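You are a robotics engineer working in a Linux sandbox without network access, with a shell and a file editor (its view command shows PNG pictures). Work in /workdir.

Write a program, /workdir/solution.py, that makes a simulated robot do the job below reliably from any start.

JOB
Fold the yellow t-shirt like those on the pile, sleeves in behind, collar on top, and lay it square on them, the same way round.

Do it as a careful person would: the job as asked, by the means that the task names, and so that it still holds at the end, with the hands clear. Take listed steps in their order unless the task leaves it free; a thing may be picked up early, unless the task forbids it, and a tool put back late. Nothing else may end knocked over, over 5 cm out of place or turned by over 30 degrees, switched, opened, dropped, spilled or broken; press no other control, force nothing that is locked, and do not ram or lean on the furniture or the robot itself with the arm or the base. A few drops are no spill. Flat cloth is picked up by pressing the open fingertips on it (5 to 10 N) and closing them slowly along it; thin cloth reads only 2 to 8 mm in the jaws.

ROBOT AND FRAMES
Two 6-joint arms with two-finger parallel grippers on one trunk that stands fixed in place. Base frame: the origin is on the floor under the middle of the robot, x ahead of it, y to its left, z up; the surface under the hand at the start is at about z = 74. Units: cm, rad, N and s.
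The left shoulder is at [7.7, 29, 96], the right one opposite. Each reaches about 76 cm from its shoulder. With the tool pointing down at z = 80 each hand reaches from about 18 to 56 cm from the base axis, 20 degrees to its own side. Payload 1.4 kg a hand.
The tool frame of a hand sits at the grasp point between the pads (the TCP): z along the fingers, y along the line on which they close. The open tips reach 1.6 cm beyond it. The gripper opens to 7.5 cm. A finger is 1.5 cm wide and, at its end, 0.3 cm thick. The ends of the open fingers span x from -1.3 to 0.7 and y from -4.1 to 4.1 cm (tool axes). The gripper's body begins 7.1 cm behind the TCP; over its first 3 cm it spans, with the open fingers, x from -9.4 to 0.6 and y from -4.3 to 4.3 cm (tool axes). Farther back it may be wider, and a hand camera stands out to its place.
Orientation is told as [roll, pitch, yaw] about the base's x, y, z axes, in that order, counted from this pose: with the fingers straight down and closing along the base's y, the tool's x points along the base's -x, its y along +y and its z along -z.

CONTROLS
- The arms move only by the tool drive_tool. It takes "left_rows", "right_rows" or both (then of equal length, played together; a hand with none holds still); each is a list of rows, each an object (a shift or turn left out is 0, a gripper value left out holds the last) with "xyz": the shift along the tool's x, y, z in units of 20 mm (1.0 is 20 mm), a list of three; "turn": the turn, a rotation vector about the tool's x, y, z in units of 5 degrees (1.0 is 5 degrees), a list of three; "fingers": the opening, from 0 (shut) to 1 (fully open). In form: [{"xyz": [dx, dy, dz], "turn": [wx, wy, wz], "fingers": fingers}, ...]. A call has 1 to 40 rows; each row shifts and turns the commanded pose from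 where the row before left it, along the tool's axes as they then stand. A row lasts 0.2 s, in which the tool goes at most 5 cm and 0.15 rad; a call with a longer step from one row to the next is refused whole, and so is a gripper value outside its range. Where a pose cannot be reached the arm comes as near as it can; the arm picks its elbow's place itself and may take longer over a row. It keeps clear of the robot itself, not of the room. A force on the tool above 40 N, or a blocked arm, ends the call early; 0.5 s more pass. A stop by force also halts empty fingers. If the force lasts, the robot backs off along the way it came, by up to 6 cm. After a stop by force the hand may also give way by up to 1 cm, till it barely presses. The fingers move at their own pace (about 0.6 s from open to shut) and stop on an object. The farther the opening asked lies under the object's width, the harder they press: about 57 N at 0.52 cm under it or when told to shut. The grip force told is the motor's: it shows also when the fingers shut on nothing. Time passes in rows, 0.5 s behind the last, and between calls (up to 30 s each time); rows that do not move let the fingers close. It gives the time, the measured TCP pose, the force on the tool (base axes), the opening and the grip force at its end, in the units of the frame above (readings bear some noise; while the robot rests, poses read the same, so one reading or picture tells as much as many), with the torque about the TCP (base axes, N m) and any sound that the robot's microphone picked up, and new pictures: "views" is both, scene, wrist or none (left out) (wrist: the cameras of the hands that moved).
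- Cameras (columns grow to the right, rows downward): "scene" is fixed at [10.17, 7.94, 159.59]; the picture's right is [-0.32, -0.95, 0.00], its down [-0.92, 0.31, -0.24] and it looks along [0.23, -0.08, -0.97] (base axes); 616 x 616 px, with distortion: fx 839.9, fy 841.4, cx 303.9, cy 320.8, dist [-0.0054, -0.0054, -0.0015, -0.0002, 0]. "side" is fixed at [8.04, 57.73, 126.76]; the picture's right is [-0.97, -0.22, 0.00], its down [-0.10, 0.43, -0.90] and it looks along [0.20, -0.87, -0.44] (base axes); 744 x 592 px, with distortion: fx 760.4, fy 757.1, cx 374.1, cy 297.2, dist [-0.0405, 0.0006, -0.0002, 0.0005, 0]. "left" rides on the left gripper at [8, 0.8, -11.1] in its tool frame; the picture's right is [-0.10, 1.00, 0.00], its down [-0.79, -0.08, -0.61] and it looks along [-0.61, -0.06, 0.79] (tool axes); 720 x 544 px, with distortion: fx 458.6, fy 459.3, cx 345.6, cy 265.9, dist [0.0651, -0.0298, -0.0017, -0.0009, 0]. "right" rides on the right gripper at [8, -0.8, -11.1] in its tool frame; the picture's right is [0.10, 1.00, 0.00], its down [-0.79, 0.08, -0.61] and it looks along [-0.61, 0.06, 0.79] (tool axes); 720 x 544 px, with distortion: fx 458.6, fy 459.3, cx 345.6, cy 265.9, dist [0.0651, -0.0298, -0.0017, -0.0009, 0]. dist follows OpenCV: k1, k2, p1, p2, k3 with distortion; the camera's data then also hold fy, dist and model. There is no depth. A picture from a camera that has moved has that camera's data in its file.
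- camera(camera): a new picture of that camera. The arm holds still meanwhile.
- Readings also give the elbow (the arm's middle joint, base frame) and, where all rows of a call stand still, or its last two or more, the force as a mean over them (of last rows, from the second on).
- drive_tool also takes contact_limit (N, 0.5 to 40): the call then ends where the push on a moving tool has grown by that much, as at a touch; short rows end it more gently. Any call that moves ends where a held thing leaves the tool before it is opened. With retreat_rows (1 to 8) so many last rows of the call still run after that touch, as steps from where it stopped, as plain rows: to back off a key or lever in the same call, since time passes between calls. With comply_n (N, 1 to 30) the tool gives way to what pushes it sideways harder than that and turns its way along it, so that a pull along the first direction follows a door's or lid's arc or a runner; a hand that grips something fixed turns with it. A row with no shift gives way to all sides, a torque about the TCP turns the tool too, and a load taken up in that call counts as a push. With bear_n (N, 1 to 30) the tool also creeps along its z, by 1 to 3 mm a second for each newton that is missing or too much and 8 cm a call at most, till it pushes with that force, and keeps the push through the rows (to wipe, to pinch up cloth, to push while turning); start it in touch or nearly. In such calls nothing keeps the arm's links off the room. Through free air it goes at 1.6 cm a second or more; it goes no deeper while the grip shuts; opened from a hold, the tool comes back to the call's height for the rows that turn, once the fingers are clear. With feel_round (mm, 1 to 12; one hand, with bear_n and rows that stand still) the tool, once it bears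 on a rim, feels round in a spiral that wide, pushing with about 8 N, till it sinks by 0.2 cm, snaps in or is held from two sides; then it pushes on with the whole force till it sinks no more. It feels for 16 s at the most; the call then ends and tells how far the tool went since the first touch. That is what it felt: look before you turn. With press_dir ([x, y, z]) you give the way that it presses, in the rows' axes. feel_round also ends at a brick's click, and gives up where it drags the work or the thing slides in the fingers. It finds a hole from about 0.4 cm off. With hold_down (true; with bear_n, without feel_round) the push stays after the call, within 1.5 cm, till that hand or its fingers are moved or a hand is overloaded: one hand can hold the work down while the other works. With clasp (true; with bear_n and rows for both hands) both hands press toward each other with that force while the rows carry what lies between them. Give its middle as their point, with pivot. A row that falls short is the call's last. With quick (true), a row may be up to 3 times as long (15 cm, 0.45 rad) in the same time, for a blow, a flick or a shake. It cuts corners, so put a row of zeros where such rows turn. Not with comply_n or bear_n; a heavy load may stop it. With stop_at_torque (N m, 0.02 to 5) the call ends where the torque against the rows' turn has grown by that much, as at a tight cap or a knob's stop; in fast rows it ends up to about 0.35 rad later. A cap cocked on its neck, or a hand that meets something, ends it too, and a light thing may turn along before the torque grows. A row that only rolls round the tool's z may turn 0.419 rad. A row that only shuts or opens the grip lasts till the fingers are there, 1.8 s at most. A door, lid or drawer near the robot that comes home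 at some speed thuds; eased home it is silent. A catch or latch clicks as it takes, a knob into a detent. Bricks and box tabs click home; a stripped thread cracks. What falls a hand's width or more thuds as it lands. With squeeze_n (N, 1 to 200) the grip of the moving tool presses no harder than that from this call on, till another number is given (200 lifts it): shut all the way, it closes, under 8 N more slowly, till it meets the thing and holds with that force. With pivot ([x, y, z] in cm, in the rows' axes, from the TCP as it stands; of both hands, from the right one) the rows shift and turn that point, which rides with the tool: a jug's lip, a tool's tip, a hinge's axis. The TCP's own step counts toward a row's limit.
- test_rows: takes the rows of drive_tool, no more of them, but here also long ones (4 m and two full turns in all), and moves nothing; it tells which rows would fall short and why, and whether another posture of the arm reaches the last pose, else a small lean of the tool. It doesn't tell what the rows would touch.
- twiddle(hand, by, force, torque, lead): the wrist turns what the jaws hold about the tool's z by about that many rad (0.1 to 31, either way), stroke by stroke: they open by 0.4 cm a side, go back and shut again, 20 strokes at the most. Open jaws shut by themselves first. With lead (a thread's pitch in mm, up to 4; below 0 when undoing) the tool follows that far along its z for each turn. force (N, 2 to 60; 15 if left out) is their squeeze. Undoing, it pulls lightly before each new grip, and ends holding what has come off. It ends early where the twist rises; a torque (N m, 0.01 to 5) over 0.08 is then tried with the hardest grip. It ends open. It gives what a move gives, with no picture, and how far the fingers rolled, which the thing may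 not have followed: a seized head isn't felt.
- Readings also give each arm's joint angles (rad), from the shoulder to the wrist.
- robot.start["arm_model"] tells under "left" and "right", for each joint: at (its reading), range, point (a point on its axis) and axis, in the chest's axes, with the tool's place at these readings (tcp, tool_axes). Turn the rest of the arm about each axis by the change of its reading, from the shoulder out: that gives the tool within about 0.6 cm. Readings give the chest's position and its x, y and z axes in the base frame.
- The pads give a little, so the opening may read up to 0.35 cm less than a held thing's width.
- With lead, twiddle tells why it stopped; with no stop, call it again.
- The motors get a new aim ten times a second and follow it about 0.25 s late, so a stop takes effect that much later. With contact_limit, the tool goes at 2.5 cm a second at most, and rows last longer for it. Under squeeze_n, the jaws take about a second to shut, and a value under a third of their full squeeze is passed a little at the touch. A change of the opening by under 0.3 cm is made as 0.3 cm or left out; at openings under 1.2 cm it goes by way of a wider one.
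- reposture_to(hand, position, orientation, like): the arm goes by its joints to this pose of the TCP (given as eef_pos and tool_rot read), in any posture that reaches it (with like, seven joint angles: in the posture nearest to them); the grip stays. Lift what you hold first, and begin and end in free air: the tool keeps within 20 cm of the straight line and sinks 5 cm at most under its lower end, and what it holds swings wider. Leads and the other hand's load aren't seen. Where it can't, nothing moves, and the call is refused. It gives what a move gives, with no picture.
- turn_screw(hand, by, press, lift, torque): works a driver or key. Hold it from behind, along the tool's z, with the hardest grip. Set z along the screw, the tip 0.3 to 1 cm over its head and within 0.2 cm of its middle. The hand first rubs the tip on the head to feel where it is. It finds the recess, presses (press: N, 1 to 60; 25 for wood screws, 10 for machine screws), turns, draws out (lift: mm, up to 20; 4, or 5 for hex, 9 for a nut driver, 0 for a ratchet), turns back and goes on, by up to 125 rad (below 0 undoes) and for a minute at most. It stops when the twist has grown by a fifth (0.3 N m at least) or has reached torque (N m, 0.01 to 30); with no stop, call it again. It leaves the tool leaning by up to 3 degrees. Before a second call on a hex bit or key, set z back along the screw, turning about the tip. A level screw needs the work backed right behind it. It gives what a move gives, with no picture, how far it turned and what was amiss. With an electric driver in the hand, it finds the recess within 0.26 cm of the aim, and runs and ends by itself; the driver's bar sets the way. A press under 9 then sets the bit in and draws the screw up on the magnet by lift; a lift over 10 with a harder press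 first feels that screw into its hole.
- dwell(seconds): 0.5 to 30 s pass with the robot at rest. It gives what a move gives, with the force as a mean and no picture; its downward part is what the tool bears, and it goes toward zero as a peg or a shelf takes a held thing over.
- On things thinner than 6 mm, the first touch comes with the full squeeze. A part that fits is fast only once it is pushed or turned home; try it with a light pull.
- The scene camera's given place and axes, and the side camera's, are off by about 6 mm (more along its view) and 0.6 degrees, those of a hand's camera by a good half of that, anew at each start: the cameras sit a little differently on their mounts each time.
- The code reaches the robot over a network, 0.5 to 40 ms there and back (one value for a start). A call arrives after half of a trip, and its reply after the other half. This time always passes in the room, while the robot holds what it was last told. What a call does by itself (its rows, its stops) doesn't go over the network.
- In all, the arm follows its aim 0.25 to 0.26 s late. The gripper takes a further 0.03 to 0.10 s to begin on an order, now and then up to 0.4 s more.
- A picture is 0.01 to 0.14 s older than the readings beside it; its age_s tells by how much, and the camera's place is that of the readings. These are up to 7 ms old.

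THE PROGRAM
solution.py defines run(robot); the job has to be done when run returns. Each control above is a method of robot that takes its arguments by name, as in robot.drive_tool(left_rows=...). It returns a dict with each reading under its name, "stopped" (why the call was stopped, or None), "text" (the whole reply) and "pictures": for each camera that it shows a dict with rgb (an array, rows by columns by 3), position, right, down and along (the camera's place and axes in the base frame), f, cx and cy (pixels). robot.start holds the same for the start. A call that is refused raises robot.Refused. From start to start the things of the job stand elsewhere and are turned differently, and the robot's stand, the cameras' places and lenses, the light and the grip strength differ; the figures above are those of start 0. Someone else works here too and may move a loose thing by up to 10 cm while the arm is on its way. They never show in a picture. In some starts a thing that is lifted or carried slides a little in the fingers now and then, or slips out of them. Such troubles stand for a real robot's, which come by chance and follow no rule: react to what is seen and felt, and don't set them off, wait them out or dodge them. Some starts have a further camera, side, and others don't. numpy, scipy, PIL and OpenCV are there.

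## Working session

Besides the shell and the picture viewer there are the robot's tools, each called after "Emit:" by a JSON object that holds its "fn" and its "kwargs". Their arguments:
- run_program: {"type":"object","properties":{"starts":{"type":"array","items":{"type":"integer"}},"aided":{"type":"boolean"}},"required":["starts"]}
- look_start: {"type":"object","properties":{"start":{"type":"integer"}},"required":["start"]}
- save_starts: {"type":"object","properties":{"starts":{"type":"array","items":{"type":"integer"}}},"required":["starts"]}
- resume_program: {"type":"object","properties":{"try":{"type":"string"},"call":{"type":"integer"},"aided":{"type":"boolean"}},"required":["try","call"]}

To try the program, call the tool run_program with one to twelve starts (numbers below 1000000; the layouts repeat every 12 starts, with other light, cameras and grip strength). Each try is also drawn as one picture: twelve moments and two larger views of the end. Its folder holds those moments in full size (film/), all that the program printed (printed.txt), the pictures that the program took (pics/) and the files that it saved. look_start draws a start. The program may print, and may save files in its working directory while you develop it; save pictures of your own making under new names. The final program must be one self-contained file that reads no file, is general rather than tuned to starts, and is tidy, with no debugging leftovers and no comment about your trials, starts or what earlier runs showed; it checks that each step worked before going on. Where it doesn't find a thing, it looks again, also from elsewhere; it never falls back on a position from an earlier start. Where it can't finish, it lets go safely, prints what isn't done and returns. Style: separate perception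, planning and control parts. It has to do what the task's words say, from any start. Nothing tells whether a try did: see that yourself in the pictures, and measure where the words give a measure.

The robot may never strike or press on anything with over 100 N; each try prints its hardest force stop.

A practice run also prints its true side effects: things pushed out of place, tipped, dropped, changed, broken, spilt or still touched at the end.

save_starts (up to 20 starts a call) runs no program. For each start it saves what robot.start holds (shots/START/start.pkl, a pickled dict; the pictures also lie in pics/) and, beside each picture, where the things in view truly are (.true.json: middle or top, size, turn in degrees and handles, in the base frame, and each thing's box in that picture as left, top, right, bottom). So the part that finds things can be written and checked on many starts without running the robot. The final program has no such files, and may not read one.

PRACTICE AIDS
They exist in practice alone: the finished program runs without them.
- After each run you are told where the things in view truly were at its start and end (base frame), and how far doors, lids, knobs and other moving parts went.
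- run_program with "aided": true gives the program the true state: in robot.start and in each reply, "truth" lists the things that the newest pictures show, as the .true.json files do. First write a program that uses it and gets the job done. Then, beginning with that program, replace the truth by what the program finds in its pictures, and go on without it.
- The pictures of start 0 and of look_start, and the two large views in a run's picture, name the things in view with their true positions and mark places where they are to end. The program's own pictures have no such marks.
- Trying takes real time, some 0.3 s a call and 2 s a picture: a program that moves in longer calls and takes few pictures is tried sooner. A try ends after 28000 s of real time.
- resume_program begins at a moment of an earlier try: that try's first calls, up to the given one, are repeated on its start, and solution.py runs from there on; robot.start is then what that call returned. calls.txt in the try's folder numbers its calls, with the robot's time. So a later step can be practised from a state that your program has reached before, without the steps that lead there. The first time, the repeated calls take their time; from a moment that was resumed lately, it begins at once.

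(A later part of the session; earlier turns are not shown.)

```bash
cd /workdir; cat src/e_tasks.py src/g_skills.py
```

```text
# ======================================================================================
# Planning: where to take the shirt
# ======================================================================================

FLAP_LINE = 8.3      # the shirt's sides are folded in this far from its middle
AWKWARD = 5.0        # pinches that cost more are not tried


def tip_pinch(top, toward):
    """A pinch of the cloth's farthest point that way."""
    tip = top.outline[(top.outline @ toward).argmax()]
    outward = unit(tip - top.points[length(top.points - tip) < 3.5].mean(0))
    return Pinch(tip - 3.2 * outward, outward, 4.2, 1.0, strictness=3.0)


def edge_at(top, point, outward):
    """Where a line through point leaves the cloth."""
    line = point + np.arange(-5, 5, 0.1)[:, None] * outward
    inside = top.grid.sample(top.depth, line) > 0
    return line[np.flatnonzero(inside)[-1]] if inside.any() else point


def corner_near(top, point, outward):
    """The point of the outline near that one which stands out farthest."""
    away = length(top.outline - point)
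    near = away < max(5.0, away.min() + 1)
    return top.outline[near][(top.outline[near] @ outward - 0.15 * away[near]).argmax()]


@dataclass
class Spot:
    """A place to pinch on an edge or at a corner, in the frame of the shirt; the pinch takes in so deep a bite."""
    point: tuple
    outward: tuple
    find: callable = edge_at
    bite: float = 2.2
    strictness: float = 3.0

    def on(self, side):
        return replace(self, point=np.multiply(self.point, (1, side)), outward=unit(self.outward) * (1, side))

    def pair(self):
        return self.on(1), self.on(-1)

    @property
    def held(self):
        return self.point - self.bite * self.outward

    def pinch(self, top, place, **options):
        """The pinch on the cloth as it is seen; place tells where points of the shirt lie on the table."""
        outward = unit(place(self.point - 0.5 * self.outward) - place(self.point - 1.5 * self.outward))
        edge = self.find(top, place(self.point), outward)
        return Pinch(edge - self.bite * outward, outward, self.bite + 1.3, strictness=self.strictness, **options)


SHOULDER = Spot((14.6, 12.5), (0.87, 0.49), strictness=2.0)
HEM_CORNER = Spot(Shirt.HEM, (-1, 1), corner_near)
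CUFF_CORNER = Spot(Shirt.CUFF, (0.16, 1), corner_near)
SLEEVE = Spot((6.0, 21.0), (0, 1), corner_near, 2.2, 6.0)
SIDE_AT_HEM = Spot((-13.0, 14.1), (0, 1), edge_at, 2.0, 6.0)
STRIP_HEM = Spot((-19.0, FLAP_LINE), (-0.82, 0.57), corner_near, 3.2, 6.0)
PACKET_END = Spot((17.3, 5.8), (1, 0), edge_at, 3.8, 6.0)


@dataclass
class Grasp:
    """Pinches (hand: Pinch) that are made together."""
    pinches: dict
    cost: float = 0.0

    @property
    def gap(self):
        return length(self.pinches["left"].place - self.pinches["right"].place) if len(self.pinches) > 1 else 0.0

    @property
    def frame(self):
        """From between the hands, headed so that the left one is on the left."""
        places = [self.pinches[hand].place for hand in HANDS if hand in self.pinches]
        return Frame(np.mean(places, 0), wrap(heading(places[0] - places[-1]) - np.pi / 2))


def cheapest(options):
    return min(options, key=lambda option: option.cost, default=Grasp({}, np.inf))


@dataclass
class Hang:
    """A way to hang the shirt by two spots, the left hand's first. The spots are told with the shirt face up."""
    name: str
    spots: tuple
    detour: float        # the more lays have to follow it, the greater

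    @classmethod
    def all(cls):
        """Hung by the shoulders and laid down, the shirt is ready for folding, if its front was toward the hands."""
        hangs = []
        for side in (1, -1):
            sideways = HEM_CORNER.on(side), CUFF_CORNER.on(side)
            hangs += [cls("shoulders", SHOULDER.pair()[::side], 0.0 if side > 0 else 7.0),
                      cls("hem", HEM_CORNER.pair()[::side], 2.0 if side > 0 else 7.0),
                      cls("side", sideways, 3.5), cls("side", sideways[::-1], 3.5)]
        return hangs

    @property
    def width(self):
        return length(self.spots[0].held - self.spots[1].held)

    def laid(self, points):
        """Where points of the shirt come to lie along the lane."""
        left, right = (spot.held for spot in self.spots)
        frame = Frame((left + right) / 2, heading(left - right) - np.pi / 2)
        return frame.to_local(points) * (np.sign(frame.to_local((0, 0))[0]), 1)

    def lay(self):
        cover = self.laid(Shirt.EDGE[::4])
        depth = cover[:, 0].max()
        following = (SHOULDER,) if self.detour else (SLEEVE, SIDE_AT_HEM, STRIP_HEM, PACKET_END)
        pairs = [[(*self.laid(spot.point - 0.5 * spot.outward), heading(self.laid(spot.point) - self.laid(spot.held)))
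                  for spot in each.pair()] for each in following]
        return Lay(((depth + 1, depth + 5), (depth + 5, depth + 3), (3, 4), (0, 1.2)), cover, [pairs], self.width + 7)


class Grasps:
    """Chooses pinches and the hands that make them."""

    def __init__(self, planner):
        self.planner = planner

    def rated(self, pinches, end_turn=None):
        """With end_turn, the pair of hands will turn to that heading while they hold."""
        grasp = Grasp(pinches)
        if end_turn is not None:
            twist = wrap(end_turn - grasp.frame.turn)
            grasp.pinches = {hand: replace(pinch, twist=twist) for hand, pinch in pinches.items()}
        grasp.cost = self.planner.pinch_axes(grasp.pinches)[1]
        return grasp

    def either_hand(self, pinch):
        return cheapest([self.rated({hand: pinch}) for hand in HANDS])

    def either_way(self, pinches, end_turn=None):
        return cheapest([self.rated(dict(zip(HANDS, pinches[::order])), end_turn) for order in (1, -1)])

    def tip(self, top, away_from, hand_costs):
        """One hand at a point of the bundle that lies far from that place."""
        pinches = [tip_pinch(top, toward) for toward in direction(np.radians(np.arange(0, 360, 30)))]
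        pinches.sort(key=lambda pinch: -length(pinch.place - away_from))
        options = []
        for pinch in pinches:
            shortfall = length(pinches[0].place - away_from) - length(pinch.place - away_from)
            for hand in HANDS:
                options.append(self.rated({hand: pinch}))
                options[-1].cost += hand_costs[hand] + 0.5 * shortfall
            if cheapest(options).cost < 2.0 + min(hand_costs.values()):
                break
        return cheapest(options)

    def ends(self, top, axis):
        return self.either_way([tip_pinch(top, -axis), tip_pinch(top, axis)], 0.0)

    def hangs(self, top, layout):
        """Each way to hang the shirt by spots that lie open, with its grasp."""
        face = layout.face(top)
        for hang in Hang.all():
            spots = [spot.on(face) for spot in hang.spots]
            if all(layout.exposed(spot.point) for spot in spots):
                grasp = self.rated({hand: spot.pinch(top, layout.place) for hand, spot in zip(HANDS, spots)}, 0.0)
                if grasp.cost < AWKWARD and abs(grasp.frame.turn) < 2.1:
                    yield hang, grasp


# ======================================================================================
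# Planning: where to lay the shirt
# ======================================================================================

@dataclass
class Lay:
    """A way to lay hanging cloth down along a lane, drawing it toward the lane's origin."""
    path: tuple          # of the hands: so far ahead, so high
    cover: np.ndarray    # points round where the cloth comes to lie
    sequels: list        # each lists pairs of pinches that may follow: so far ahead, so far left, closing along that heading
    widest: float = 0.0  # so far the hands may draw apart
    turns: tuple = tuple(range(-60, 61, 10))


def rectangle(near, far, half_width):
    return resample(np.array([(near, half_width), (far, half_width), (far, -half_width), (near, -half_width)]), 28)


BY_ONE_TIP = Lay(((44, 46), (3, 4), (0, 1.5)), rectangle(-3, 42, 10),
                 [[((-1, 0, 0), (39, 0, 0))], [((39, 0, 0), (-1, 0, 0))]], turns=tuple(range(-90, 91, 10)))
BY_BOTH_ENDS = Lay(((30, 36), (34, 29), (3, 4), (0, 1.2)), rectangle(-3, 28, 26), [[((24, 12, 0.6), (24, -12, -0.6))]], 50.0)


class Sites:
    """Finds places where the shirt lies on bare table and the hands reach what they take next."""

    RADII = np.arange(12.0, 92.0, 2.0)
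    CLOSINGS = np.radians(np.arange(0, 180, 15))
    HEIGHTS = np.arange(1.0, 54.0, 4.0)

    def __init__(self, planner):
        self.planner, self.room = planner, planner.room
        arm = planner.arms["left"]
        places = arm.base[:2] + self.RADII[:, None] * [1, 0]

        def least(tips, axes, cost, reserve=2.5):
            return (cost + 5 * planner.strain("left", *arm.solve(tips[..., None, :], axes), reserve)).min(-1)

        self.pinch_costs = np.array([least(above(places, 0.5), *planner.pinch_postures("left", Pinch(places[0], outward, 0)))
                                     for outward in direction(self.CLOSINGS)])
        leans = np.radians(np.arange(-30, 95, 5))
        axes = tool_axes(0 * leans, leans[:, None] * [1, 0])
        self.carry_costs = np.array([least(above(places, height), axes, 0.15 * leans ** 2, 1.5) for height in self.HEIGHTS])

    def reach_cost(self, hand, places, height=0.5, closing=None):
        """The cost of having a hand there, or of a pinch there that closes along that heading."""
        arm = self.planner.arms[hand]
        if closing is None:
            table, row = self.carry_costs, np.full(places.shape[:-1], np.abs(self.HEIGHTS - height).argmin())
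        else:
            table, row = self.pinch_costs, np.round((closing - arm.bearing(places)) / self.CLOSINGS[1]) % len(self.CLOSINGS)
        column = np.interp(arm.distance(places), self.RADII, np.arange(len(self.RADII)))
        return ndimage.map_coordinates(table, [row, column], order=1) + 2 * np.maximum(NEAREST + 1 - places[..., 0], 0)

    def crowding_cost(self, places):
        """Grows as one hand comes near the line along which the other arm reaches out."""
        aside = np.inf
        for hand in HANDS:
            ray, line = direction(self.planner.arms[hand].bearing(places[hand])), places[OTHER[hand]] - places[hand]
            across, beyond = -SIDE[hand] * (line * left_of(ray)).sum(-1), (line * ray).sum(-1)
            aside = np.minimum(aside, across + np.maximum(beyond, 0) / 2)
        return np.interp(aside, (-20, 2, 8, 18, 24), (20, 6, 1.8, 0.4, 0))

    def pair_cost(self, lanes, pair):
        """The cost of the left and the right hand's pinches in each lane."""
        places = {hand: lanes.to_table([pinch])[:, 0] for hand, pinch in zip(HANDS, pair)}
        return self.crowding_cost(places) + sum(self.reach_cost(hand, places[hand], closing=lanes.turn[:, 0] + pinch[2])
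                                                for hand, pinch in zip(HANDS, pair))

    def cover_cost(self, lanes, cover):
        points = lanes.to_table(np.vstack([cover, (cover[::4] + cover.mean(0)) / 2]))
        return (0.07 * np.maximum(2.0 - self.room.clearance(points), 0) ** 2
                + 0.5 * np.maximum(3.0 - self.room.off_pile(above(points, 0)), 0) ** 2).sum(-1)

    def lane(self, lay, hands, gap):
        """The best lane for that lay, and its cost."""
        origins = Grid((24, -30), (52, 50), 1.5).points().reshape(-1, 1, 2)
        lanes = Frame(np.tile(origins, (len(lay.turns), 1, 1)), np.repeat(np.radians(lay.turns), len(origins))[:, None])
        cost = (self.cover_cost(lanes, lay.cover) + 0.3 * lanes.turn[:, 0] ** 2
                + np.min([sum(self.pair_cost(lanes, pair) for pair in sequel) for sequel in lay.sequels], 0))
        for ahead, height in lay.path[:-2] + lay.path[-1:]:
            places = {hand: lanes.to_table([(ahead, SIDE[hand] * gap / 2)])[:, 0] for hand in hands}
            cost += sum(self.reach_cost(hand, places[hand], height) for hand in hands)
            if len(hands) > 1:
                cost += 0.5 * self.crowding_cost(places)
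        best = cost.argmin()
        return Frame(lanes.origin[best, 0], lanes.turn[best, 0]), cost[best]


# ======================================================================================
# Planning: the folds
# ======================================================================================

@dataclass
class Flap:
    """A part of the shirt's side that one hand folds in, drifting so far toward the collar to spare the cloth a pull."""
    spot: Spot
    line: float      # the fold passes the pinch so far from the shirt's middle
    drift: float

    @classmethod
    def due(cls, top, body):
        """The flaps that are to be folded next: first those at the hem, then the sleeves."""
        cloth, hems, sleeves = body.to_local(top.points), [], []
        for side in (1, -1):
            beyond = cloth[side * cloth[:, 1] > FLAP_LINE + 3.2]
            hem, sleeve = beyond[beyond[:, 0] < -12], beyond[beyond[:, 0] > -2]
            if len(hem) * top.grid.step ** 2 > 5:
                hems.append(cls(SIDE_AT_HEM.on(side), FLAP_LINE + 0.8, 1.7))
            if len(sleeve) * top.grid.step ** 2 > 10:
                sleeves.append(cls(replace(SLEEVE.on(side), point=sleeve[(side * sleeve[:, 1]).argmax()]), FLAP_LINE - 0.3, 1.0))
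        return hems or sleeves

    def path(self, body, pinch):
        """A low arch over the line of the fold."""
        start = body.to_local(pinch.place)
        across = max(2 * (abs(start[1]) - self.line) - 1.0, 3.0)
        peak = 2.6 + 0.3 * across
        way = start + np.outer((0.17, 0.5, 0.87, 1), (self.drift, -np.sign(start[1]) * across))
        return above(body.to_table(way), (0.55 * peak, peak, 0.65 * peak + 0.3, 2.0))


def halving_path(span):
    """Takes the hem over to the shoulders, so far behind."""
    return (-2, 5), (-7, 11), (1 - span / 2, 14.5), (8 - span, 11), (2 - span, 6), (-span, 3)


def raising_path(drop, height):
    """Stands a packet up on its fold, so far ahead of the hands, and lifts the fold to that height."""
    return [(drop * (1 - math.cos(angle)), 1 + drop * math.sin(angle)) for angle in (0.35, 0.75, 1.15, 1.57)] \
        + [(drop, drop + height)]


def lowering_path(drop, height):
    """Sets a hanging packet's fold down at that height, and lays the packet forward."""
    return [(0, drop + height - 0.5)] + [(drop * math.cos(angle), height + 0.5 + (drop - 1) * math.sin(angle))
                                         for angle in (1.2, 0.85)] + [(0.88 * drop, height + 7), (drop, height + 2.5)]


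# ======================================================================================
# Control: looking
# ======================================================================================

class Eyes:
    """Moves the cameras to where they can see, and hands their views to perception."""

    AREA = Grid((8, -62), (92, 76), 0.15)
    STEEP = (0.0, -0.3, 0.0)
    FILL_POSTURES = (STEEP, (1.2, -0.1, 0.25), (-1.2, -0.1, -0.25), STEEP)
    SCAN = (((36, -36), (-0.5, -0.2, 0)), ((58, -12), (0, 0, 0)), ((36, 38), (0.5, -0.2, 0)), ((58, 24), (0, 0, 0)))
    CALIBRATION_POSTURES = ((-1.4, 0.0, 0.3, 42), (-0.7, 0.5, -0.3, 28), (0.0, -0.2, 0.0, 42),
                            (0.7, 0.5, 0.3, 28), (1.4, 0.0, -0.3, 42))

    def __init__(self, arms, room):
        self.arms, self.room, self.planner = arms, room, arms.planner

    def rise(self, hand):
        tip = self.arms.told[hand][0]
        return Goal(np.r_[tip[:2], max(tip[2], TABLE_Z + TRAVEL)], fingers=1.0)

    def park(self, hands=HANDS):
        """Takes hands aside, out of the scene camera's and each other's way."""
        goals = {hand: Goal(np.array([28.0, 44 * SIDE[hand], TABLE_Z + 26]), yaw=-0.6 * SIDE[hand]) for hand in hands}
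        goals = {hand: [self.rise(hand), goal] for hand, goal in goals.items()
                 if length(goal.tip - self.arms.told[hand][0]) > 2}
        if goals:
            self.arms.move(goals)

    def look(self, hand, target, distance=40.0, posture=STEEP):
        self.park([OTHER[hand]])
        goal = self.planner.viewpoint(hand, target, distance, posture, self.arms.told[OTHER[hand]])
        self.arms.move({hand: [self.rise(hand), goal]})
        self.arms.settle([hand])
        return self.arms.view(hand)

    def nearer_hand(self, point):
        return min(HANDS, key=lambda hand: self.planner.arms[hand].distance(point))

    def look_around(self, targets):
        """Views of targets (place, height, distance, posture) that can be had; they add to the map of the room."""
        views = []
        for place, height, distance, posture in targets:
            try:
                views.append(self.look(self.nearer_hand(place), above(place, height), distance, posture))
            except Trouble:
                log("  skipped a view")  # DEV
                continue
            self.room.add(views[-1])
        self.room.update()
        return views

    def scan_table(self):
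        return self.look_around((place, 0, 48, posture) for place, posture in self.SCAN)

    def survey(self, height=0.6):
        """The whole shirt from above."""
        self.park()
        top = TopView(self.AREA, height).add(self.arms.view("scene"))
        if self.AREA.area(top.shirt_mask()) < 20:
            for view in self.scan_table():
                top.add(view)
        for posture in self.FILL_POSTURES:
            spots = top.blind_spots()
            if not spots:
                break
            view = self.look(self.nearer_hand(spots[0]), above(spots[0], 0), posture=posture)
            shift, agreement = top.offset(view, spots[0], 14, 3.0)
            log("  fill", spots[0], shift, round(agreement, 2))  # DEV
            if agreement > 0.2:
                view.position = view.position + np.r_[shift, 0]
            top.add(view)
        top.finish()
        dump(self.arms, top)  # DEV
        return top

    def survey_stack(self, colour, near):
        """The top shirt of the pile from above."""
        views = self.look_around((near, 5, 48, posture) for posture in self.FILL_POSTURES[:3])
        if not views:
            raise Trouble("there is no view of the pile")
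        top = top_of_stack(views, colour, near)
        for posture in self.FILL_POSTURES[:2]:
            for view in self.look_around((spot, top.height, 42, posture) for spot in top.blind_spots()[:1]):
                top.add(view).finish()
        dump(self.arms, top)  # DEV
        return top

    def calibrate(self, centre):
        """Views the shirt from many sides, to learn the cameras' and the joints' errors and the table's extent."""
        self.park()
        views = [self.arms.view("scene")]
        for hand in HANDS:
            for *posture, distance in self.CALIBRATION_POSTURES:
                try:
                    views.append(self.look(hand, above(centre, 2), distance, posture))
                except Trouble:
                    log("  skipped a view")  # DEV
                    continue
        used = self.arms.calibration.fit(views, centre)
        log("  used", "".join(name[0] for name in used), {k: np.r_[np.degrees(e[:6]), e[6:9]] if len(e) > 6 else np.r_[np.degrees(e[:3]), e[3:]] for k, e in self.arms.calibration.errors.items()})  # DEV
        self.arms.recalibrate()
        self.room.seen[:] = False
        for view in views:
            self.room.add(view)
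        self.room.update()
        return views


# ======================================================================================
# Control: handling cloth
# ======================================================================================

class Hands:
    """Takes, carries and lays cloth."""

    HOVER = 4.5
    EMPTY = 0.06         # jaws that read less hold nothing
    FIRM = 0.14          # a hold that reads less would slip

    def __init__(self, arms, eyes):
        self.arms, self.eyes, self.planner = arms, eyes, arms.planner
        self.held = {}       # for each hand that holds cloth, its yaw against the heading of the lane
        self.gap = 0.0       # between the hands

    def aim(self, top, pinches):
        """Brings the hands over their pinches; returns the pinches as close views correct them."""
        axes, cost = self.planner.pinch_axes(pinches)
        log("  pinch", {h: (p.place, np.degrees(wrap(yaw_and_lean(axes[h])[0] - heading(p.outward) + np.pi / 2) % np.pi + np.pi / 2).round() % 180 - 90, np.degrees(yaw_and_lean(axes[h])[1]).round()) for h, p in pinches.items()}, round(cost, 2))  # DEV
        mark([p.place for p in pinches.values()])  # DEV
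        self.eyes.park([hand for hand in HANDS if hand not in pinches])
        self.arms.move({hand: [self.eyes.rise(hand), Goal(above(pinch.middle, TRAVEL), fingers=pinch.opening / JAW),
                               Goal(above(pinch.middle, pinch.height + self.HOVER), axes[hand])]
                        for hand, pinch in pinches.items()})
        self.arms.settle(pinches)
        corrected = {}
        for hand, pinch in pinches.items():
            view = self.arms.view(hand)
            shift, agreement = top.offset(view, pinch.place, 8, 2.5)
            steepness = unit(view.position - above(pinch.place, 0))[2]
            log("  close", hand, shift, round(agreement, 2))  # DEV
            corrected[hand] = replace(pinch, place=pinch.place - shift * steepness ** 3 * np.clip(4 * agreement - 0.8, 0, 1))
        return corrected

    def pinch(self, hand, pinch):
        """From just above the cloth: presses the open fingertips on it and closes them along it."""
        closing = unit(self.arms.told[hand][1][:2, 1])
        sweep = -closing * np.sign(closing @ pinch.outward) * pinch.opening / 2
        self.arms.shift({hand: above(pinch.place - sweep, pinch.height + 2.2) - self.arms.tip(hand)}, speed=0.8,
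                        fingers={hand: pinch.opening / JAW})
        tip, axes = self.arms.told[hand]
        wait = [(tip, axes, None)] * math.ceil(4 + (tip[2] - TABLE_Z) / 0.32)
        shut = [(tip + np.r_[sweep, 0] * part, axes, pinch.opening / JAW * (1 - part)) for part in np.linspace(0.2, 1, 5)]
        self.arms.play({hand: wait + shut}, bear_n=6.0, press_dir=(axes.T @ -UP).tolist())

    def take(self, top, grasp, least=FIRM):
        """Makes the grasp's pinches; one that takes too little is made again, deeper."""
        if grasp.cost > 3 * AWKWARD:
            raise Trouble("no hold on the shirt is within reach")
        for hand, pinch in self.aim(top, grasp.pinches).items():
            self.held[hand] = yaw_and_lean(self.arms.told[hand][1])[0] - grasp.frame.turn
            for attempt in range(3):
                deeper = replace(pinch, place=pinch.place - 0.7 * attempt * pinch.outward, opening=pinch.opening + 0.9 * attempt)
                self.pinch(hand, deeper)
                if self.arms.opening(hand) >= least:
                    break
                log("  weak", hand, self.arms.opening(hand))  # DEV
                self.open([hand])
                self.arms.shift({hand: 2.5 * UP})
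            else:
                self.release()
                raise Missed("a pinch took no hold")
        self.gap = grasp.gap
        log("  HELD", [self.arms.opening(hand) for hand in self.held], round(self.gap, 1))  # DEV

    def move(self, goals, speed):
        self.arms.move(goals, speed)
        if min(self.arms.opening(hand) for hand in self.held) < self.EMPTY:
            raise Trouble("the shirt slipped out of the fingers")

    def carry(self, stations, speed=2.5):
        """Goes through stations (lane, so far ahead, so high), with the hands side by side across each lane."""
        def goal(hand, lane, ahead, height):
            return Goal(above(lane.to_table((ahead, SIDE[hand] * self.gap / 2)), height),
                        yaw=self.held[hand] + lane.turn if len(self.held) > 1 else None)
        self.move({hand: [goal(hand, *station) for station in stations] for hand in self.held}, speed)

    def follow(self, lane, path, speed=2.5):
        self.carry([(lane, *point) for point in path], speed)

    def stretch(self, widest):
        """Draws the hands apart till the cloth holds them back, then gives a little."""
        while True:
            line = self.arms.told["left"][0] - self.arms.told["right"][0]
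            shifts = {hand: 0.6 * SIDE[hand] * unit(line) for hand in HANDS}
            if length(line) > widest or length(line) - length(self.arms.tip("left") - self.arms.tip("right")) > 0.9 \
                    or any(self.planner.violation(hand, tip + shifts[hand], axes, 0.3) > 0.3
                           for hand, (tip, axes) in self.arms.told.items()):
                break
            self.arms.shift(shifts)
        log("  GAP", round(self.gap, 1), round(length(line), 1))  # DEV
        self.gap = length(line) - 1.2

    def lay(self, lay, start, lane):
        """Lifts the held cloth from the frame start, pulls it taut, lays it along the lane and lets go."""
        ahead, height = lay.path[0]
        far_end = Frame(lane.to_table((ahead, 0)), lane.turn)
        self.carry([(start.toward(far_end, part), 0, rise * height)
                    for part, rise in ((0, 0.15), (0.25, 0.55), (0.6, 0.9), (1, 1))], 3.5)
        if len(self.held) > 1:
            self.stretch(lay.widest)
        self.follow(lane, lay.path[1:], 3.0)
        self.release(away_from=lane.to_table(lay.cover.mean(0)))

    def turn_over(self, path, start):
        """Takes one hand along a path, with the fingers pointing back to where they took hold, and lets go."""
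        (hand,) = self.held
        yaw = yaw_and_lean(self.arms.told[hand][1])[0]
        self.move({hand: [Goal(tip, yaw=yaw, lean=0.6 * unit(start - path[-1, :2])) for tip in path]}, 2.0)
        self.release(away_from=start)

    def open(self, hands):
        self.arms.shift({hand: np.zeros(3) for hand in hands},
                        fingers={hand: max(2.5, self.arms.opening(hand)) / JAW for hand in hands})

    def release(self, hands=HANDS, away_from=None):
        """Lets go. The open fingers then sweep away from that place, which smooths the pinched edge."""
        hands = [hand for hand in hands if self.held.pop(hand, None) is not None]
        if not hands:
            return
        self.open(hands)
        goals = {}
        for hand in hands:
            tip, axes = self.arms.told[hand]
            end = tip + 0.4 * UP
            if away_from is not None:
                end[:2] += 3.5 * unit(tip[:2] - away_from)
                end[0] = max(end[0], min(tip[0], NEAREST))
            yaw, lean = yaw_and_lean(axes)
            goals[hand] = [Goal(end, yaw=yaw, lean=lean), Goal(end + 6 * UP, yaw=yaw)]
        self.arms.move(goals, 1.5)
```

```bash
cd /workdir; cat src/a_geometry.py src/c1_scene.py src/c2_shirt.py src/c3_pile.py
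```

```text
import math
from contextlib import suppress
from dataclasses import dataclass, replace

import cv2
import numpy as np
from scipy import ndimage, optimize
from scipy.spatial import cKDTree
from scipy.spatial.distance import cdist
from scipy.spatial.transform import Rotation

cv2.setNumThreads(1)

# ======================================================================================
# Geometry (base frame, cm and rad)
# ======================================================================================

HANDS = ("left", "right")
OTHER = {"left": "right", "right": "left"}
SIDE = {"left": 1.0, "right": -1.0}
UP = np.array([0.0, 0.0, 1.0])
FINGERS_DOWN = np.diag([-1.0, 1.0, -1.0])
JAW = 7.5          # widest opening
TABLE_Z = 74.0
TRAVEL = 13.0      # at this height the fingertips pass over all that lies on the table
NEAREST = 23.5     # low hands have to stay this far ahead of the robot


class Trouble(Exception):
    """A step did not work; the caller looks again and tries anew."""


class Missed(Trouble):
    """A pinch took no hold; the shirt lies as it lay."""


def unit(v):
    v = np.asarray(v, float)
    return v / np.maximum(np.linalg.norm(v, axis=-1, keepdims=True), 1e-9)


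def length(v):
    return np.linalg.norm(v, axis=-1)


def wrap(angle):
    return (angle + np.pi) % (2 * np.pi) - np.pi


def heading(v):
    v = np.asarray(v)
    return np.arctan2(v[..., 1], v[..., 0])


def direction(angle):
    return np.stack([np.cos(angle), np.sin(angle)], -1)


def left_of(v):
    v = np.asarray(v)
    return np.stack([-v[..., 1], v[..., 0]], -1)


def above(xy, height):
    """Points at a height over the table."""
    xy = np.asarray(xy, float)[..., :2]
    return np.concatenate([xy, np.broadcast_to(TABLE_Z + np.asarray(height), xy.shape[:-1])[..., None]], -1)


def box_distance(beyond):
    """The distance from a box, of points that lie so far beyond its faces along each axis."""
    return length(np.maximum(beyond, 0)) + np.minimum(beyond.max(-1), 0)


def rotation(vector):
    vector = np.asarray(vector, float)
    return Rotation.from_rotvec(vector.reshape(-1, 3)).as_matrix().reshape(vector.shape + (3,))


def rotation_vector(matrix):
    return Rotation.from_matrix(matrix).as_rotvec()


def tool_axes(yaw, lean):
    """Fingers down, turned by yaw, then leaned so that they point toward the level vector lean."""
    yaw, lean = np.asarray(yaw, float), np.asarray(lean, float)
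    tilt = np.stack([lean[..., 1], -lean[..., 0], np.zeros(lean.shape[:-1])], -1)
    return rotation(tilt) @ rotation(yaw[..., None] * UP) @ FINGERS_DOWN


def fingertip(axes):
    """From the TCP to the tip: the part of the fingers' ends that first touches the table, a corner where they lean."""
    return 1.6 * axes[..., 2] - (0.3 + 0.8 * np.clip(2.5 * axes[..., 2:, 0], -1, 1)) * axes[..., 0]


def yaw_and_lean(axes):
    """The inverse of tool_axes."""
    fingers = axes[:, 2]
    lean = unit(fingers[:2]) * math.acos(np.clip(-fingers[2], -1, 1))
    upright = rotation([-lean[1], lean[0], 0.0]) @ axes
    return math.atan2(-upright[1, 0], -upright[0, 0]), lean


@dataclass
class Frame:
    """An origin and a heading on the table (or stacks of them): points lie so far ahead, so far to the left."""
    origin: np.ndarray
    turn: float

    @property
    def axis(self):
        return direction(self.turn)

    def to_table(self, points):
        points = np.asarray(points, float)
        return self.origin + points[..., :1] * self.axis + points[..., 1:2] * left_of(self.axis)

    def to_local(self, points):
        return (np.asarray(points)[..., :2] - self.origin) @ np.array([self.axis, left_of(self.axis)]).T

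    def toward(self, other, part):
        return Frame(self.origin + part * (other.origin - self.origin), self.turn + part * wrap(other.turn - self.turn))


class ArmModel:
    """Closed-form kinematics of one arm, and its shape as a set of balls. All methods take stacks of poses."""

    HINGES = 2, 1, 1, 1, 0, 2        # each joint turns about this axis of its link
    # link (1 upper arm, 2 forearm, 3 wrist, 6 tool), centre in that link's axes, radius
    BALLS = np.array([
        [1, 0.0, 0.0, 17.0, 4.0], [2, 0.0, 0.0, 0.0, 5.1], [2, -4.0, 0.2, 8.1, 4.2], [2, 0.2, 0.8, 15.6, 3.8],
        [3, 3.5, 0.0, -1.0, 3.5], [3, -10.5, 0.0, 8.4, 2.8], [3, -10.5, 0.2, 13.5, 2.0], [3, -11.0, -1.0, 2.5, 2.2],
        [3, -5.0, 0.0, 7.5, 2.0], [3, 0.2, 0.9, 7.5, 1.5],
        [6, -3.5, 0.0, -11.5, 3.5], [6, -1.5, 3.0, -8.6, 2.0], [6, -1.5, -3.0, -8.6, 2.0],
        [6, -8.5, 4.0, -7.8, 2.0], [6, -8.5, -3.5, -7.8, 2.0], [6, 8.2, 0.0, -13.0, 1.7], [6, 3.0, 0.0, -14.0, 1.5],
        [6, -3.0, 3.5, -3.8, 1.8], [6, -3.0, -3.5, -3.8, 1.8], [6, 0.0, 3.0, 0.0, 1.2], [6, 0.0, -3.0, 0.0, 1.2]])
    RADII = BALLS[:, 4]
    BODY = slice(1, 17)      # from the elbow on, without the fingers
    HAND = slice(4, None)
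    FINGERS = slice(17, None)

    def __init__(self, start, hand):
        model = start["arm_model"][hand]
        chest = np.array(start["chest position"])
        point, axis, at = np.array(model["point"]) + chest, np.array(model["axis"]), model["at"]
        forearm = point[4] - point[3]
        wrist = point[5] + axis[5] * ((point[6] - point[5]) @ axis[5])
        crank = at[1] + at[3] - math.atan2(length(forearm[:2]), forearm[2])
        limits = np.delete(np.array(model["range"]), 2, 0).T - [0, 0, crank, -crank, np.pi / 2, 0]
        self.range = np.sort(limits * [-SIDE[hand], 1, 1, 1, -SIDE[hand], -SIDE[hand]], 0)
        self.base = np.r_[point[0, :2], point[1, 2]]
        self.links = np.zeros((6, 3))        # from each joint to the next, and on to the TCP
        self.links[0, 0] = length(point[1, :2] - point[0, :2])
        self.links[1:4, 2] = length(point[3] - point[1]), length(forearm), length(wrist - point[4])
        self.links[5] = np.array(model["tool_axes"]) @ (np.array(model["tcp"]) + chest - wrist)
        self.errors = np.zeros(6)            # true joint angles less those read
        self.offset = np.zeros(3)            # true place less that which these angles give

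    def bearing(self, point):
        return heading(np.asarray(point)[..., :2] - self.base[:2])

    def distance(self, point):
        return length(np.asarray(point)[..., :2] - self.base[:2])

    def solve(self, tip, axes):
        """Joint angles for fingertips at tip, and the reach to spare in cm."""
        upper, fore, neck = self.links[1:4, 2]
        fingers = axes[..., 2]
        wrist = tip - fingertip(axes) - axes @ self.links[5]
        bearing = self.bearing(wrist)
        out = np.stack([np.cos(bearing), np.sin(bearing), 0 * bearing], -1)
        pitch = np.arctan2((fingers * out).sum(-1), fingers[..., 2]) % (2 * np.pi)
        radius = self.distance(wrist) - self.links[0, 0] - neck * np.sin(pitch)
        rise = wrist[..., 2] - self.base[2] - neck * np.cos(pitch)
        span = np.hypot(radius, rise)
        bend = np.arccos(np.clip((span ** 2 - upper ** 2 - fore ** 2) / (2 * upper * fore), -1, 1))
        shoulder = np.arctan2(radius, rise) - np.arctan2(fore * np.sin(bend), upper + fore * np.cos(bend))
        hinge = np.cos(pitch)[..., None] * out - np.sin(pitch)[..., None] * UP
        roll = np.arctan2((axes[..., 0] * np.cross(fingers, hinge)).sum(-1), (axes[..., 0] * hinge).sum(-1))
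        swing = np.arcsin(np.clip((fingers * np.cross(out, UP)).sum(-1), -1, 1))
        return np.stack([bearing, shoulder, bend, pitch - shoulder - bend, swing, roll], -1), upper + fore - span

    def frames(self, joints):
        """Origin and axes of each link, and last of the tool."""
        origin, axes, frames = self.base, np.broadcast_to(np.eye(3), joints.shape[:-1] + (3, 3)), []
        for hinge, link, angle in zip(self.HINGES, self.links, np.moveaxis(joints, -1, 0)):
            i, j, sin, cos = (hinge + 1) % 3, (hinge + 2) % 3, np.sin(angle)[..., None], np.cos(angle)[..., None]
            axes = axes.copy()
            axes[..., i], axes[..., j] = cos * axes[..., i] + sin * axes[..., j], cos * axes[..., j] - sin * axes[..., i]
            frames.append((origin, axes))
            origin = origin + axes @ link
        return frames + [(origin, axes)]

    def balls(self, joints):
        return np.concatenate([origin[..., None, :] + self.BALLS[self.BALLS[:, 0] == i, 1:4] @ np.swapaxes(axes, -1, -2)
                               for i, (origin, axes) in enumerate(self.frames(joints))], -2)

    def joint_room(self, joints):
        return np.minimum(joints - self.range[0], self.range[1] - joints).min(-1)

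    def twists(self, tip, axes):
        """For each joint, the tool's turn and the tip's shift as that joint turns by one rad (one pose)."""
        frames = self.frames(self.solve(tip, axes)[0])
        return np.array([np.r_[link[:, hinge], np.cross(link[:, hinge], tip - origin)]
                         for hinge, (origin, link) in zip(self.HINGES, frames)])


class Grid:
    """Square cells on the table; the first index runs along x, the second along y."""

    def __init__(self, low, high, step):
        self.low, self.step = np.asarray(low, float)[:2], step
        self.shape = tuple(np.round((np.asarray(high)[:2] - self.low) / step).astype(int))

    @classmethod
    def around(cls, centre, radius, step):
        return cls(np.asarray(centre)[:2] - radius, np.asarray(centre)[:2] + radius, step)

    def points(self):
        return self.place(np.moveaxis(np.indices(self.shape), 0, -1))

    def place(self, cells):
        return self.low + self.step * np.asarray(cells)

    def cells(self, points):
        return (np.asarray(points)[..., :2] - self.low) / self.step

    def read(self, layer, points):
        cells = np.clip(np.round(self.cells(points)).astype(int), 0, np.array(self.shape) - 1)
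        return layer[cells[..., 0], cells[..., 1]]

    def sample(self, layer, points):
        """Like read, but between the cells too."""
        cells = self.cells(points)
        values = ndimage.map_coordinates(layer, cells.reshape(-1, 2).T, order=1, mode="nearest", output=float)
        return values.reshape(cells.shape[:-1])

    def fill(self, polygon):
        corners = np.round(self.cells(polygon)[:, ::-1] * 16).astype(np.int32)
        return cv2.fillPoly(np.zeros(self.shape, np.uint8), [corners], 1, shift=4) > 0

    def hull(self, points):
        return self.fill(cv2.convexHull(points.astype(np.float32))[:, 0])

    def outline(self, mask):
        """The outer edge of the mask's largest part, counter-clockwise."""
        contours = cv2.findContours(mask.astype(np.uint8), cv2.RETR_EXTERNAL, cv2.CHAIN_APPROX_NONE)[0]
        return self.place(max(contours, key=cv2.contourArea)[:, 0, ::-1])

    def depth(self, mask):
        """Distance from the mask's edge: positive inside, negative outside."""
        inside, outside = (cv2.distanceTransform(part.astype(np.uint8), cv2.DIST_L2, 5) for part in (mask, ~mask))
        return (np.clip(inside - 0.5, 0, 1e4) - np.clip(outside - 0.5, 0, 1e4)) * self.step

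    def grow(self, mask, by):
        return self.depth(mask) > -by

    def area(self, mask):
        return mask.sum() * self.step ** 2


def largest_part(mask):
    labels, count = ndimage.label(mask)
    return labels == 1 + np.bincount(labels.ravel())[1:].argmax() if count else mask


# ======================================================================================
# Perception: the table and what lies on it
# ======================================================================================

class Room:
    """Where the table is bare, and how high the arms have to keep over each place."""

    GRID = Grid((-10, -90), (110, 90), 1.0)
    THINGS, WALL = 9.0, 70.0

    def __init__(self):
        self.seen = np.zeros((2,) + self.GRID.shape, bool)      # as bare table, as shirt
        self.pile = None
        self.margin = self.heights = None

    def add(self, view):
        classes = view.from_above(self.GRID, 0.0)[0]
        steep = unit(view.position - above(self.GRID.points(), 0.0))[..., 2] > 0.4
        self.seen |= [ndimage.binary_opening(classes == kind) & steep for kind in (TABLE, YELLOW)]

    def update(self):
        points = self.GRID.points()
        free = largest_part(self.seen.any(0))
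        table = self.GRID.hull(points[free & self.seen[0]])
        free = ndimage.binary_closing(free, iterations=2) & table
        home = length(np.abs(points) - [6, 30]) < 32
        things = self.GRID.grow(table, -2.0) & ~free
        heights = np.where(self.GRID.hull(points[table | home]), self.THINGS * things, self.WALL)
        if self.pile is not None:
            heights[self.GRID.fill(self.pile.corners(2.5))] = self.pile.height + 1.0
            free &= ~self.GRID.fill(self.pile.corners(1.0))
        self.heights = TABLE_Z + ndimage.maximum_filter(heights, 5)
        self.margin = self.GRID.depth(free)

    def height(self, points):
        return self.GRID.read(self.heights, points)

    def clearance(self, points):
        """How far inside the bare table points lie."""
        return self.GRID.read(self.margin, points)

    def off_pile(self, points):
        """The distance of points from the pile; negative within it."""
        if self.pile is None:
            return np.full(points.shape[:-1], np.inf)
        beside = np.abs(self.pile.to_local(points)) - self.pile.size / 2
        return box_distance(np.concatenate([beside, points[..., 2:] - TABLE_Z - self.pile.height - 1.0], -1))


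class TopView:
    """A shirt as seen from straight above, pieced together from views."""

    def __init__(self, grid, height, colour=YELLOW):
        self.grid, self.height, self.colour = grid, height, colour
        self.classes = np.zeros(grid.shape, np.uint8)
        self.pattern = np.zeros(grid.shape, np.float32)
        self.colours = np.zeros(grid.shape + (3,), np.uint8)  # DEV

    def add(self, view):
        """Fills in what is not yet known."""
        classes, shade = view.from_above(self.grid, self.height)
        hidden = self.grid.grow(self.grid.grow(classes <= UNKNOWN, -0.45), 0.9)
        cloth = (classes == self.colour).astype(np.float32)
        cells = 0.8 / self.grid.step
        level = cv2.GaussianBlur(shade * cloth, (0, 0), cells) / (cv2.GaussianBlur(cloth, (0, 0), cells) + 1e-4)
        new = ~self.known & ~hidden
        self.classes[new] = classes[new]
        self.pattern[new] = (np.tanh(8 * (shade - level)) * cloth)[new]
        self.colours[new] = cv2.remap(view.rgb, view.project(above(self.grid.points(), self.height)).astype(np.float32), None, cv2.INTER_LINEAR)[new]  # DEV
        return self

    @property
    def known(self):
        return self.classes != NOTHING

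    def shirt_mask(self):
        """The shirt with its print."""
        cloth, blue = largest_part(ndimage.binary_opening(self.classes == self.colour, iterations=2)), self.classes == BLUE
        if cloth.any():
            printed = ndimage.binary_propagation(self.grid.grow(cloth, 0.3) & blue, mask=blue)
            cloth |= printed & self.grid.hull(self.grid.outline(cloth))
        return ndimage.binary_fill_holes(self.grid.grow(self.grid.grow(cloth, 0.3), -0.3) | cloth)

    def blind_spots(self):
        """Places where the shirt runs on out of sight, the widest gap first."""
        cloth = self.shirt_mask()
        labels, count = ndimage.label(self.grid.grow(cloth, 0.8) & ~cloth & ~self.known)
        parts = sorted((np.argwhere(labels == label + 1) for label in range(count)), key=len, reverse=True)
        return [self.grid.place(part[length(part - part.mean(0)).argmin()])
                for part in parts if len(part) * self.grid.step ** 2 > 1.0]

    def finish(self):
        """Measures the shirt, once all views are in."""
        self.cloth = self.shirt_mask()
        if self.grid.area(self.cloth) < 60:
            raise Trouble("the shirt is not in sight")
        self.area, self.depth = self.grid.area(self.cloth), self.grid.depth(self.cloth)
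        self.outline = self.grid.outline(self.cloth)
        self.edge = resample(self.outline, 130)
        self.points = self.grid.place(np.argwhere(self.cloth))
        self.centre = self.points.mean(0)
        printed = np.argwhere((self.depth > 0.4) & (self.classes == BLUE))
        self.print_at = self.grid.place(printed.mean(0)) if len(printed) * self.grid.step ** 2 > 3 else None
        return self

    def marks(self):
        """Layers by which views are matched: the cloth's edge and the pattern on it."""
        cloth, known = (self.classes == self.colour).astype(np.float32), self.known.astype(np.float32)
        cells = 0.8 / self.grid.step
        edge = cloth - cv2.GaussianBlur(cloth, (0, 0), cells) / (cv2.GaussianBlur(known, (0, 0), cells) + 1e-4)
        return np.dstack([edge * known, 0.3 * self.pattern])

    def offset(self, view, centre, radius, reach):
        """The shift that lays the view on this one about centre, and how well they then agree (0 to 1)."""
        step = self.grid.step
        rim, half = int(reach / step), int(radius / step)
        first = np.round(self.grid.cells(centre)).astype(int) - half
        other = TopView(Grid(self.grid.place(first), self.grid.place(first + 2 * half), step), self.height, self.colour).add(view)
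        pad = half + rim
        window = tuple(slice(low + pad - rim, low + pad + 2 * half + rim) for low in first)
        layers = np.pad(np.dstack([self.marks(), self.known]), ((pad, pad), (pad, pad), (0, 0)))[window]
        marks, known, other_marks = layers[..., :2], layers[..., 2], other.marks()

        def slide(wide, narrow):
            return cv2.matchTemplate(np.ascontiguousarray(wide, np.float32), narrow.astype(np.float32), cv2.TM_CCORR)

        energy = slide((marks ** 2).sum(-1), other.known) + slide(known, (other_marks ** 2).sum(-1))
        agreement = 2 * slide(marks, other_marks) / (energy + 0.3 / step ** 2)
        shifts = (np.moveaxis(np.indices(agreement.shape), 0, -1) - rim) * step
        best = np.unravel_index((agreement - 0.1 * (length(shifts) / reach) ** 2).argmax(), agreement.shape)
        return shifts[best], float(agreement[best])


# ======================================================================================
# Perception: how the shirt lies
# ======================================================================================

def resample(polygon, count):
    closed = np.vstack([polygon, polygon[:1]])
    along = np.r_[0, np.cumsum(length(np.diff(closed, axis=0)))]
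    steps = np.linspace(0, along[-1], count, endpoint=False)
    return np.stack([np.interp(steps, along, coordinate) for coordinate in closed.T], -1)


class Shirt:
    """The flat t-shirt, from its middle: so far toward the collar, so far to the side."""

    HEM, ARMPIT, CUFF, SHOULDER, COLLAR = np.array([(-19, 14.1), (2, 14.1), (7.5, 22.4), (14.4, 12.9), (18.7, 5.1)])
    HALF = np.array([HEM, ARMPIT, (0.6, 17.5), CUFF, SHOULDER, (17.6, 6.0), COLLAR, (17.7, 2.0)])
    OUTLINE = np.vstack([HALF, HALF[::-1] * [1, -1]])
    CHEST = np.array([8.0, 0.0])       # where the print is
    NECK = np.array([17.7, 0.0])
    GRID = Grid.around((0, 0), 65, 0.25)
    DEPTH = GRID.depth(GRID.fill(OUTLINE))
    EDGE = resample(OUTLINE, 110)

    @staticmethod
    def near_sleeve(points):
        return (points[:, 0] > -5) & (np.abs(points[:, 1]) > 10)


@dataclass
class Layout(Frame):
    """The shirt's pose on the table, and its folds in their order.

    A fold is a line in the shirt's frame: the heading of its normal, and its distance from the shirt's middle."""
    folds: np.ndarray
    misfit: float = 0.0

    @staticmethod
    def beyond(fold, points):
        return points @ direction(fold[0]) - fold[1]

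    def place(self, points):
        """Where points of the shirt lie on the table."""
        for fold in self.folds:
            points = points - 2 * np.maximum(self.beyond(fold, points), 0)[..., None] * direction(fold[0])
        return self.to_table(points)

    def depth(self, points):
        """How far inside the folded shirt's outline points on the table lie."""
        def inside(local, folds):
            if not len(folds):
                return Shirt.GRID.sample(Shirt.DEPTH, local)
            beyond = self.beyond(folds[-1], local)
            mirrored = local - 2 * beyond[..., None] * direction(folds[-1][0])
            return np.minimum(np.maximum(inside(local, folds[:-1]), inside(mirrored, folds[:-1])), -beyond)
        return inside(self.to_local(points), self.folds)

    def exposed(self, point):
        """Whether that point of the shirt is clear of the parts that a fold brings over or under it."""
        depths = [Shirt.GRID.sample(Shirt.DEPTH, point - 2 * self.beyond(fold, point) * direction(fold[0]))
                  for fold in self.folds if abs(self.beyond(fold, point)) > 4]
        return all(depth < -1 for depth in depths)

    def face(self, top):
        """1 where the part before the folds lies face up, -1 where it lies face down."""
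        turned_over = sum(self.beyond(fold, Shirt.CHEST) > 0 for fold in self.folds)
        return (1 if top.print_at is not None else -1) * (-1) ** turned_over

    def fitted(self, top, sleeves=True):
        """The nearest layout that matches the outline in a top view; the sleeves may be left out of account."""
        def layout(values):
            return Layout(values[:2], values[2], values[3:].reshape(-1, 2))

        def misses(values):
            trial = layout(values)
            return np.r_[trial.depth(seen), np.minimum(top.grid.sample(top.depth, trial.place(own)), 0)]

        seen, own = top.edge, Shirt.EDGE
        if not sleeves:
            seen, own = seen[~Shirt.near_sleeve(self.to_local(seen))], own[~Shirt.near_sleeve(own)]
        first = np.r_[self.origin, self.turn, np.ravel(self.folds)]
        scale = np.r_[1, 1, 0.05, np.tile([0.05, 1], len(self.folds))]
        result = optimize.least_squares(misses, first, x_scale=scale, loss="soft_l1", f_scale=0.7, max_nfev=25)
        found = layout(result.x)
        found.misfit = math.sqrt(2 * result.cost / len(seen))
        return found


@dataclass
class Yoke(Frame):
    """The pose of the shirt's upper part, where collar and shoulders lie open and form a piece of the outline."""
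    misfit: float = 0.0
    face: int = 1            # 1 up, -1 down

    BAND = Grid((13.0, -11.25), (21.0, 12.0), 0.75).points().reshape(-1, 2)
    BAND = BAND[np.abs(Shirt.GRID.sample(Shirt.DEPTH, BAND)) < 1.2]
    DEPTH = Shirt.GRID.sample(Shirt.DEPTH, BAND)
    WEIGHT = np.where(np.abs(BAND[:, 1]) < 8, 1.0, 0.5)

    @classmethod
    def misses(cls, top, frame):
        seen = np.clip(top.grid.sample(top.depth, frame.to_table(cls.BAND)), -2.5, 2.5)
        return (seen - cls.DEPTH) * cls.WEIGHT

    @classmethod
    def best(cls, top):
        def frame(values):
            return Frame(values[:2] - Shirt.NECK[0] * direction(values[2]), values[2])

        necks = resample(top.outline, 220)
        turns = heading(np.roll(necks, -11, 0) - np.roll(necks, 11, 0)) - np.pi / 2
        origins = necks - Shirt.NECK[0] * direction(turns)
        rough = np.abs(cls.misses(top, Frame(origins[:, None], turns[:, None]))).mean(-1)
        if top.print_at is not None:
            rough += 0.1 * np.maximum(length(origins + Shirt.CHEST[0] * direction(turns) - top.print_at) - 3, 0)
        yokes = []
        for pick in rough.argsort()[:8]:
            fit = optimize.least_squares(lambda values: cls.misses(top, frame(values)), np.r_[necks[pick], turns[pick]],
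                                         x_scale=(1, 1, 0.1), loss="soft_l1", f_scale=0.3, max_nfev=20)
            yoke = cls(frame(fit.x).origin, fit.x[2], math.sqrt(2 * fit.cost / len(cls.BAND)), -1)
            if top.print_at is not None:
                yoke.face = 1
                yoke.misfit += 0.1 * max(0.0, length(yoke.to_table(Shirt.CHEST) - top.print_at) - 3.5)
            yokes.append(yoke)
        return min(yokes, key=lambda yoke: yoke.misfit)


class Recogniser:
    """Explains the shirt's outline as that of a shirt that lies flat or is folded over once."""

    PATCH = Grid((-33, -33), (33, 33), 1.0)
    TURNS = np.radians(np.arange(0, 360, 10))

    def __init__(self):
        self.folds = [np.zeros((0, 2))] + [np.array([[angle, offset]]) for offset in (1.5, 5, 8.5, 12, 15.5)
                                           for angle in np.radians(np.arange(0, 360, 15))]
        points, self.centres, shapes = self.PATCH.points().reshape(-1, 2), [], []
        for folds in self.folds:
            layout = Layout(np.zeros(2), 0.0, folds)
            self.centres.append(points[layout.depth(points) > 0].mean(0))
            shapes.append(layout.depth(points + self.centres[-1]) > 0)
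        self.shapes = np.array(shapes, np.float32)

    def layout(self, top):
        points = self.PATCH.points().reshape(-1, 2)
        frames = [np.array([direction(turn), left_of(direction(turn))]) for turn in self.TURNS]
        seen = np.array([top.grid.read(top.cloth, top.centre + points @ frame) for frame in frames], np.float32)
        common = seen @ self.shapes.T
        overlap = common / (seen.sum(1)[:, None] + self.shapes.sum(1) - common)
        picks = [np.unravel_index(index, overlap.shape) for index in (-overlap).argsort(None)[:14]]
        picks.append((overlap[:, 0].argmax(), 0))
        layouts = [Layout(top.centre - self.centres[j] @ frames[i], self.TURNS[i], self.folds[j]).fitted(top)
                   for i, j in picks]
        return min(layouts, key=lambda layout: layout.misfit + 0.1 * len(layout.folds) + self.stray_print(layout, top))

    @staticmethod
    def stray_print(layout, top):
        """A penalty where the print shows far from the chest."""
        if top.print_at is None:
            return 0.0
        return 0.1 * max(0.0, length(layout.place(Shirt.CHEST) - top.print_at) - 5)


# ======================================================================================
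# Perception: folded shirts
# ======================================================================================

@dataclass
class Packet(Frame):
    """The rectangle round a folded shirt, headed from its middle to its collar; height is that of its outline."""
    size: np.ndarray
    height: float
    filled: float = 1.0      # the share of the rectangle that the cloth covers
    stray: float = 0.0       # how far cloth sticks out of it

    @classmethod
    def around(cls, top, turn):
        """The tightest rectangle round the cloth, headed about that way."""
        def box(angle):
            frame = Frame(top.centre, angle)
            edge = frame.to_local(top.edge)
            low, high = np.percentile(edge, [3, 97], axis=0)
            return cls(frame.to_table((low + high) / 2), angle, high - low, top.height,
                       top.area / np.prod(high - low), np.maximum(edge - high, low - edge).max())
        return max(map(box, turn + np.radians(np.arange(-45, 45))), key=lambda packet: packet.filled)

    def corners(self, margin=0.0):
        return self.to_table((self.size / 2 + margin) * np.array([(1, 1), (1, -1), (-1, -1), (-1, 1)]))


def find_patch(views, colour, height, allowed):
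    """Roughly where most views show that colour, among the allowed cells of the room; None where they do not."""
    grid, votes = Room.GRID, 0
    for view in views:
        steep = unit(view.position - above(grid.points(), height))[..., 2] > 0.4
        votes = votes + (ndimage.binary_opening(view.from_above(grid, height)[0] == colour) & steep & allowed)
    patch = largest_part(votes > 0.25 * votes.max())
    return grid.place(np.argwhere(patch).mean(0)) if grid.area(patch) > 30 else None


def top_of_stack(views, colour, near):
    """The top view of a folded shirt at an unknown height: that at which views from several sides agree."""
    coarse = Grid.around(near, 22, 0.3)

    def discord(height):
        classes = np.array([view.from_above(coarse, height)[0] for view in views])
        cloth, bare = (classes == colour).any(0), ((classes != colour) & (classes > UNKNOWN)).any(0)
        return (cloth & bare).sum() / (cloth.sum() + 1)

    heights = np.arange(1.0, 14.0, 0.5)
    top = TopView(Grid.around(near, 24, 0.15), heights[np.argmin([discord(height) for height in heights])], colour)
    for view in views:
        top.add(view)
    return top.finish()


def collar_evidence(top, packet):
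    """How much darker than the rest the seams make the place where that packet would have its collar."""
    local = packet.to_local(top.points)
    inner = top.grid.read(top.depth, top.points) > 1.0
    neck = length(local - [packet.size[0] / 2 - 1, 0]) < 5.5
    seams = np.minimum(top.grid.read(top.pattern, top.points), 0) ** 2
    return seams[inner & neck].mean() / (seams[inner & ~neck].mean() + 1e-6)


def pile_in(top):
    """The pile's top shirt, headed to its collar."""
    square = Packet.around(top, 0.0)
    return max((Packet.around(top, square.turn + quarter * np.pi / 2) for quarter in range(4)),
               key=lambda packet: collar_evidence(top, packet))
```

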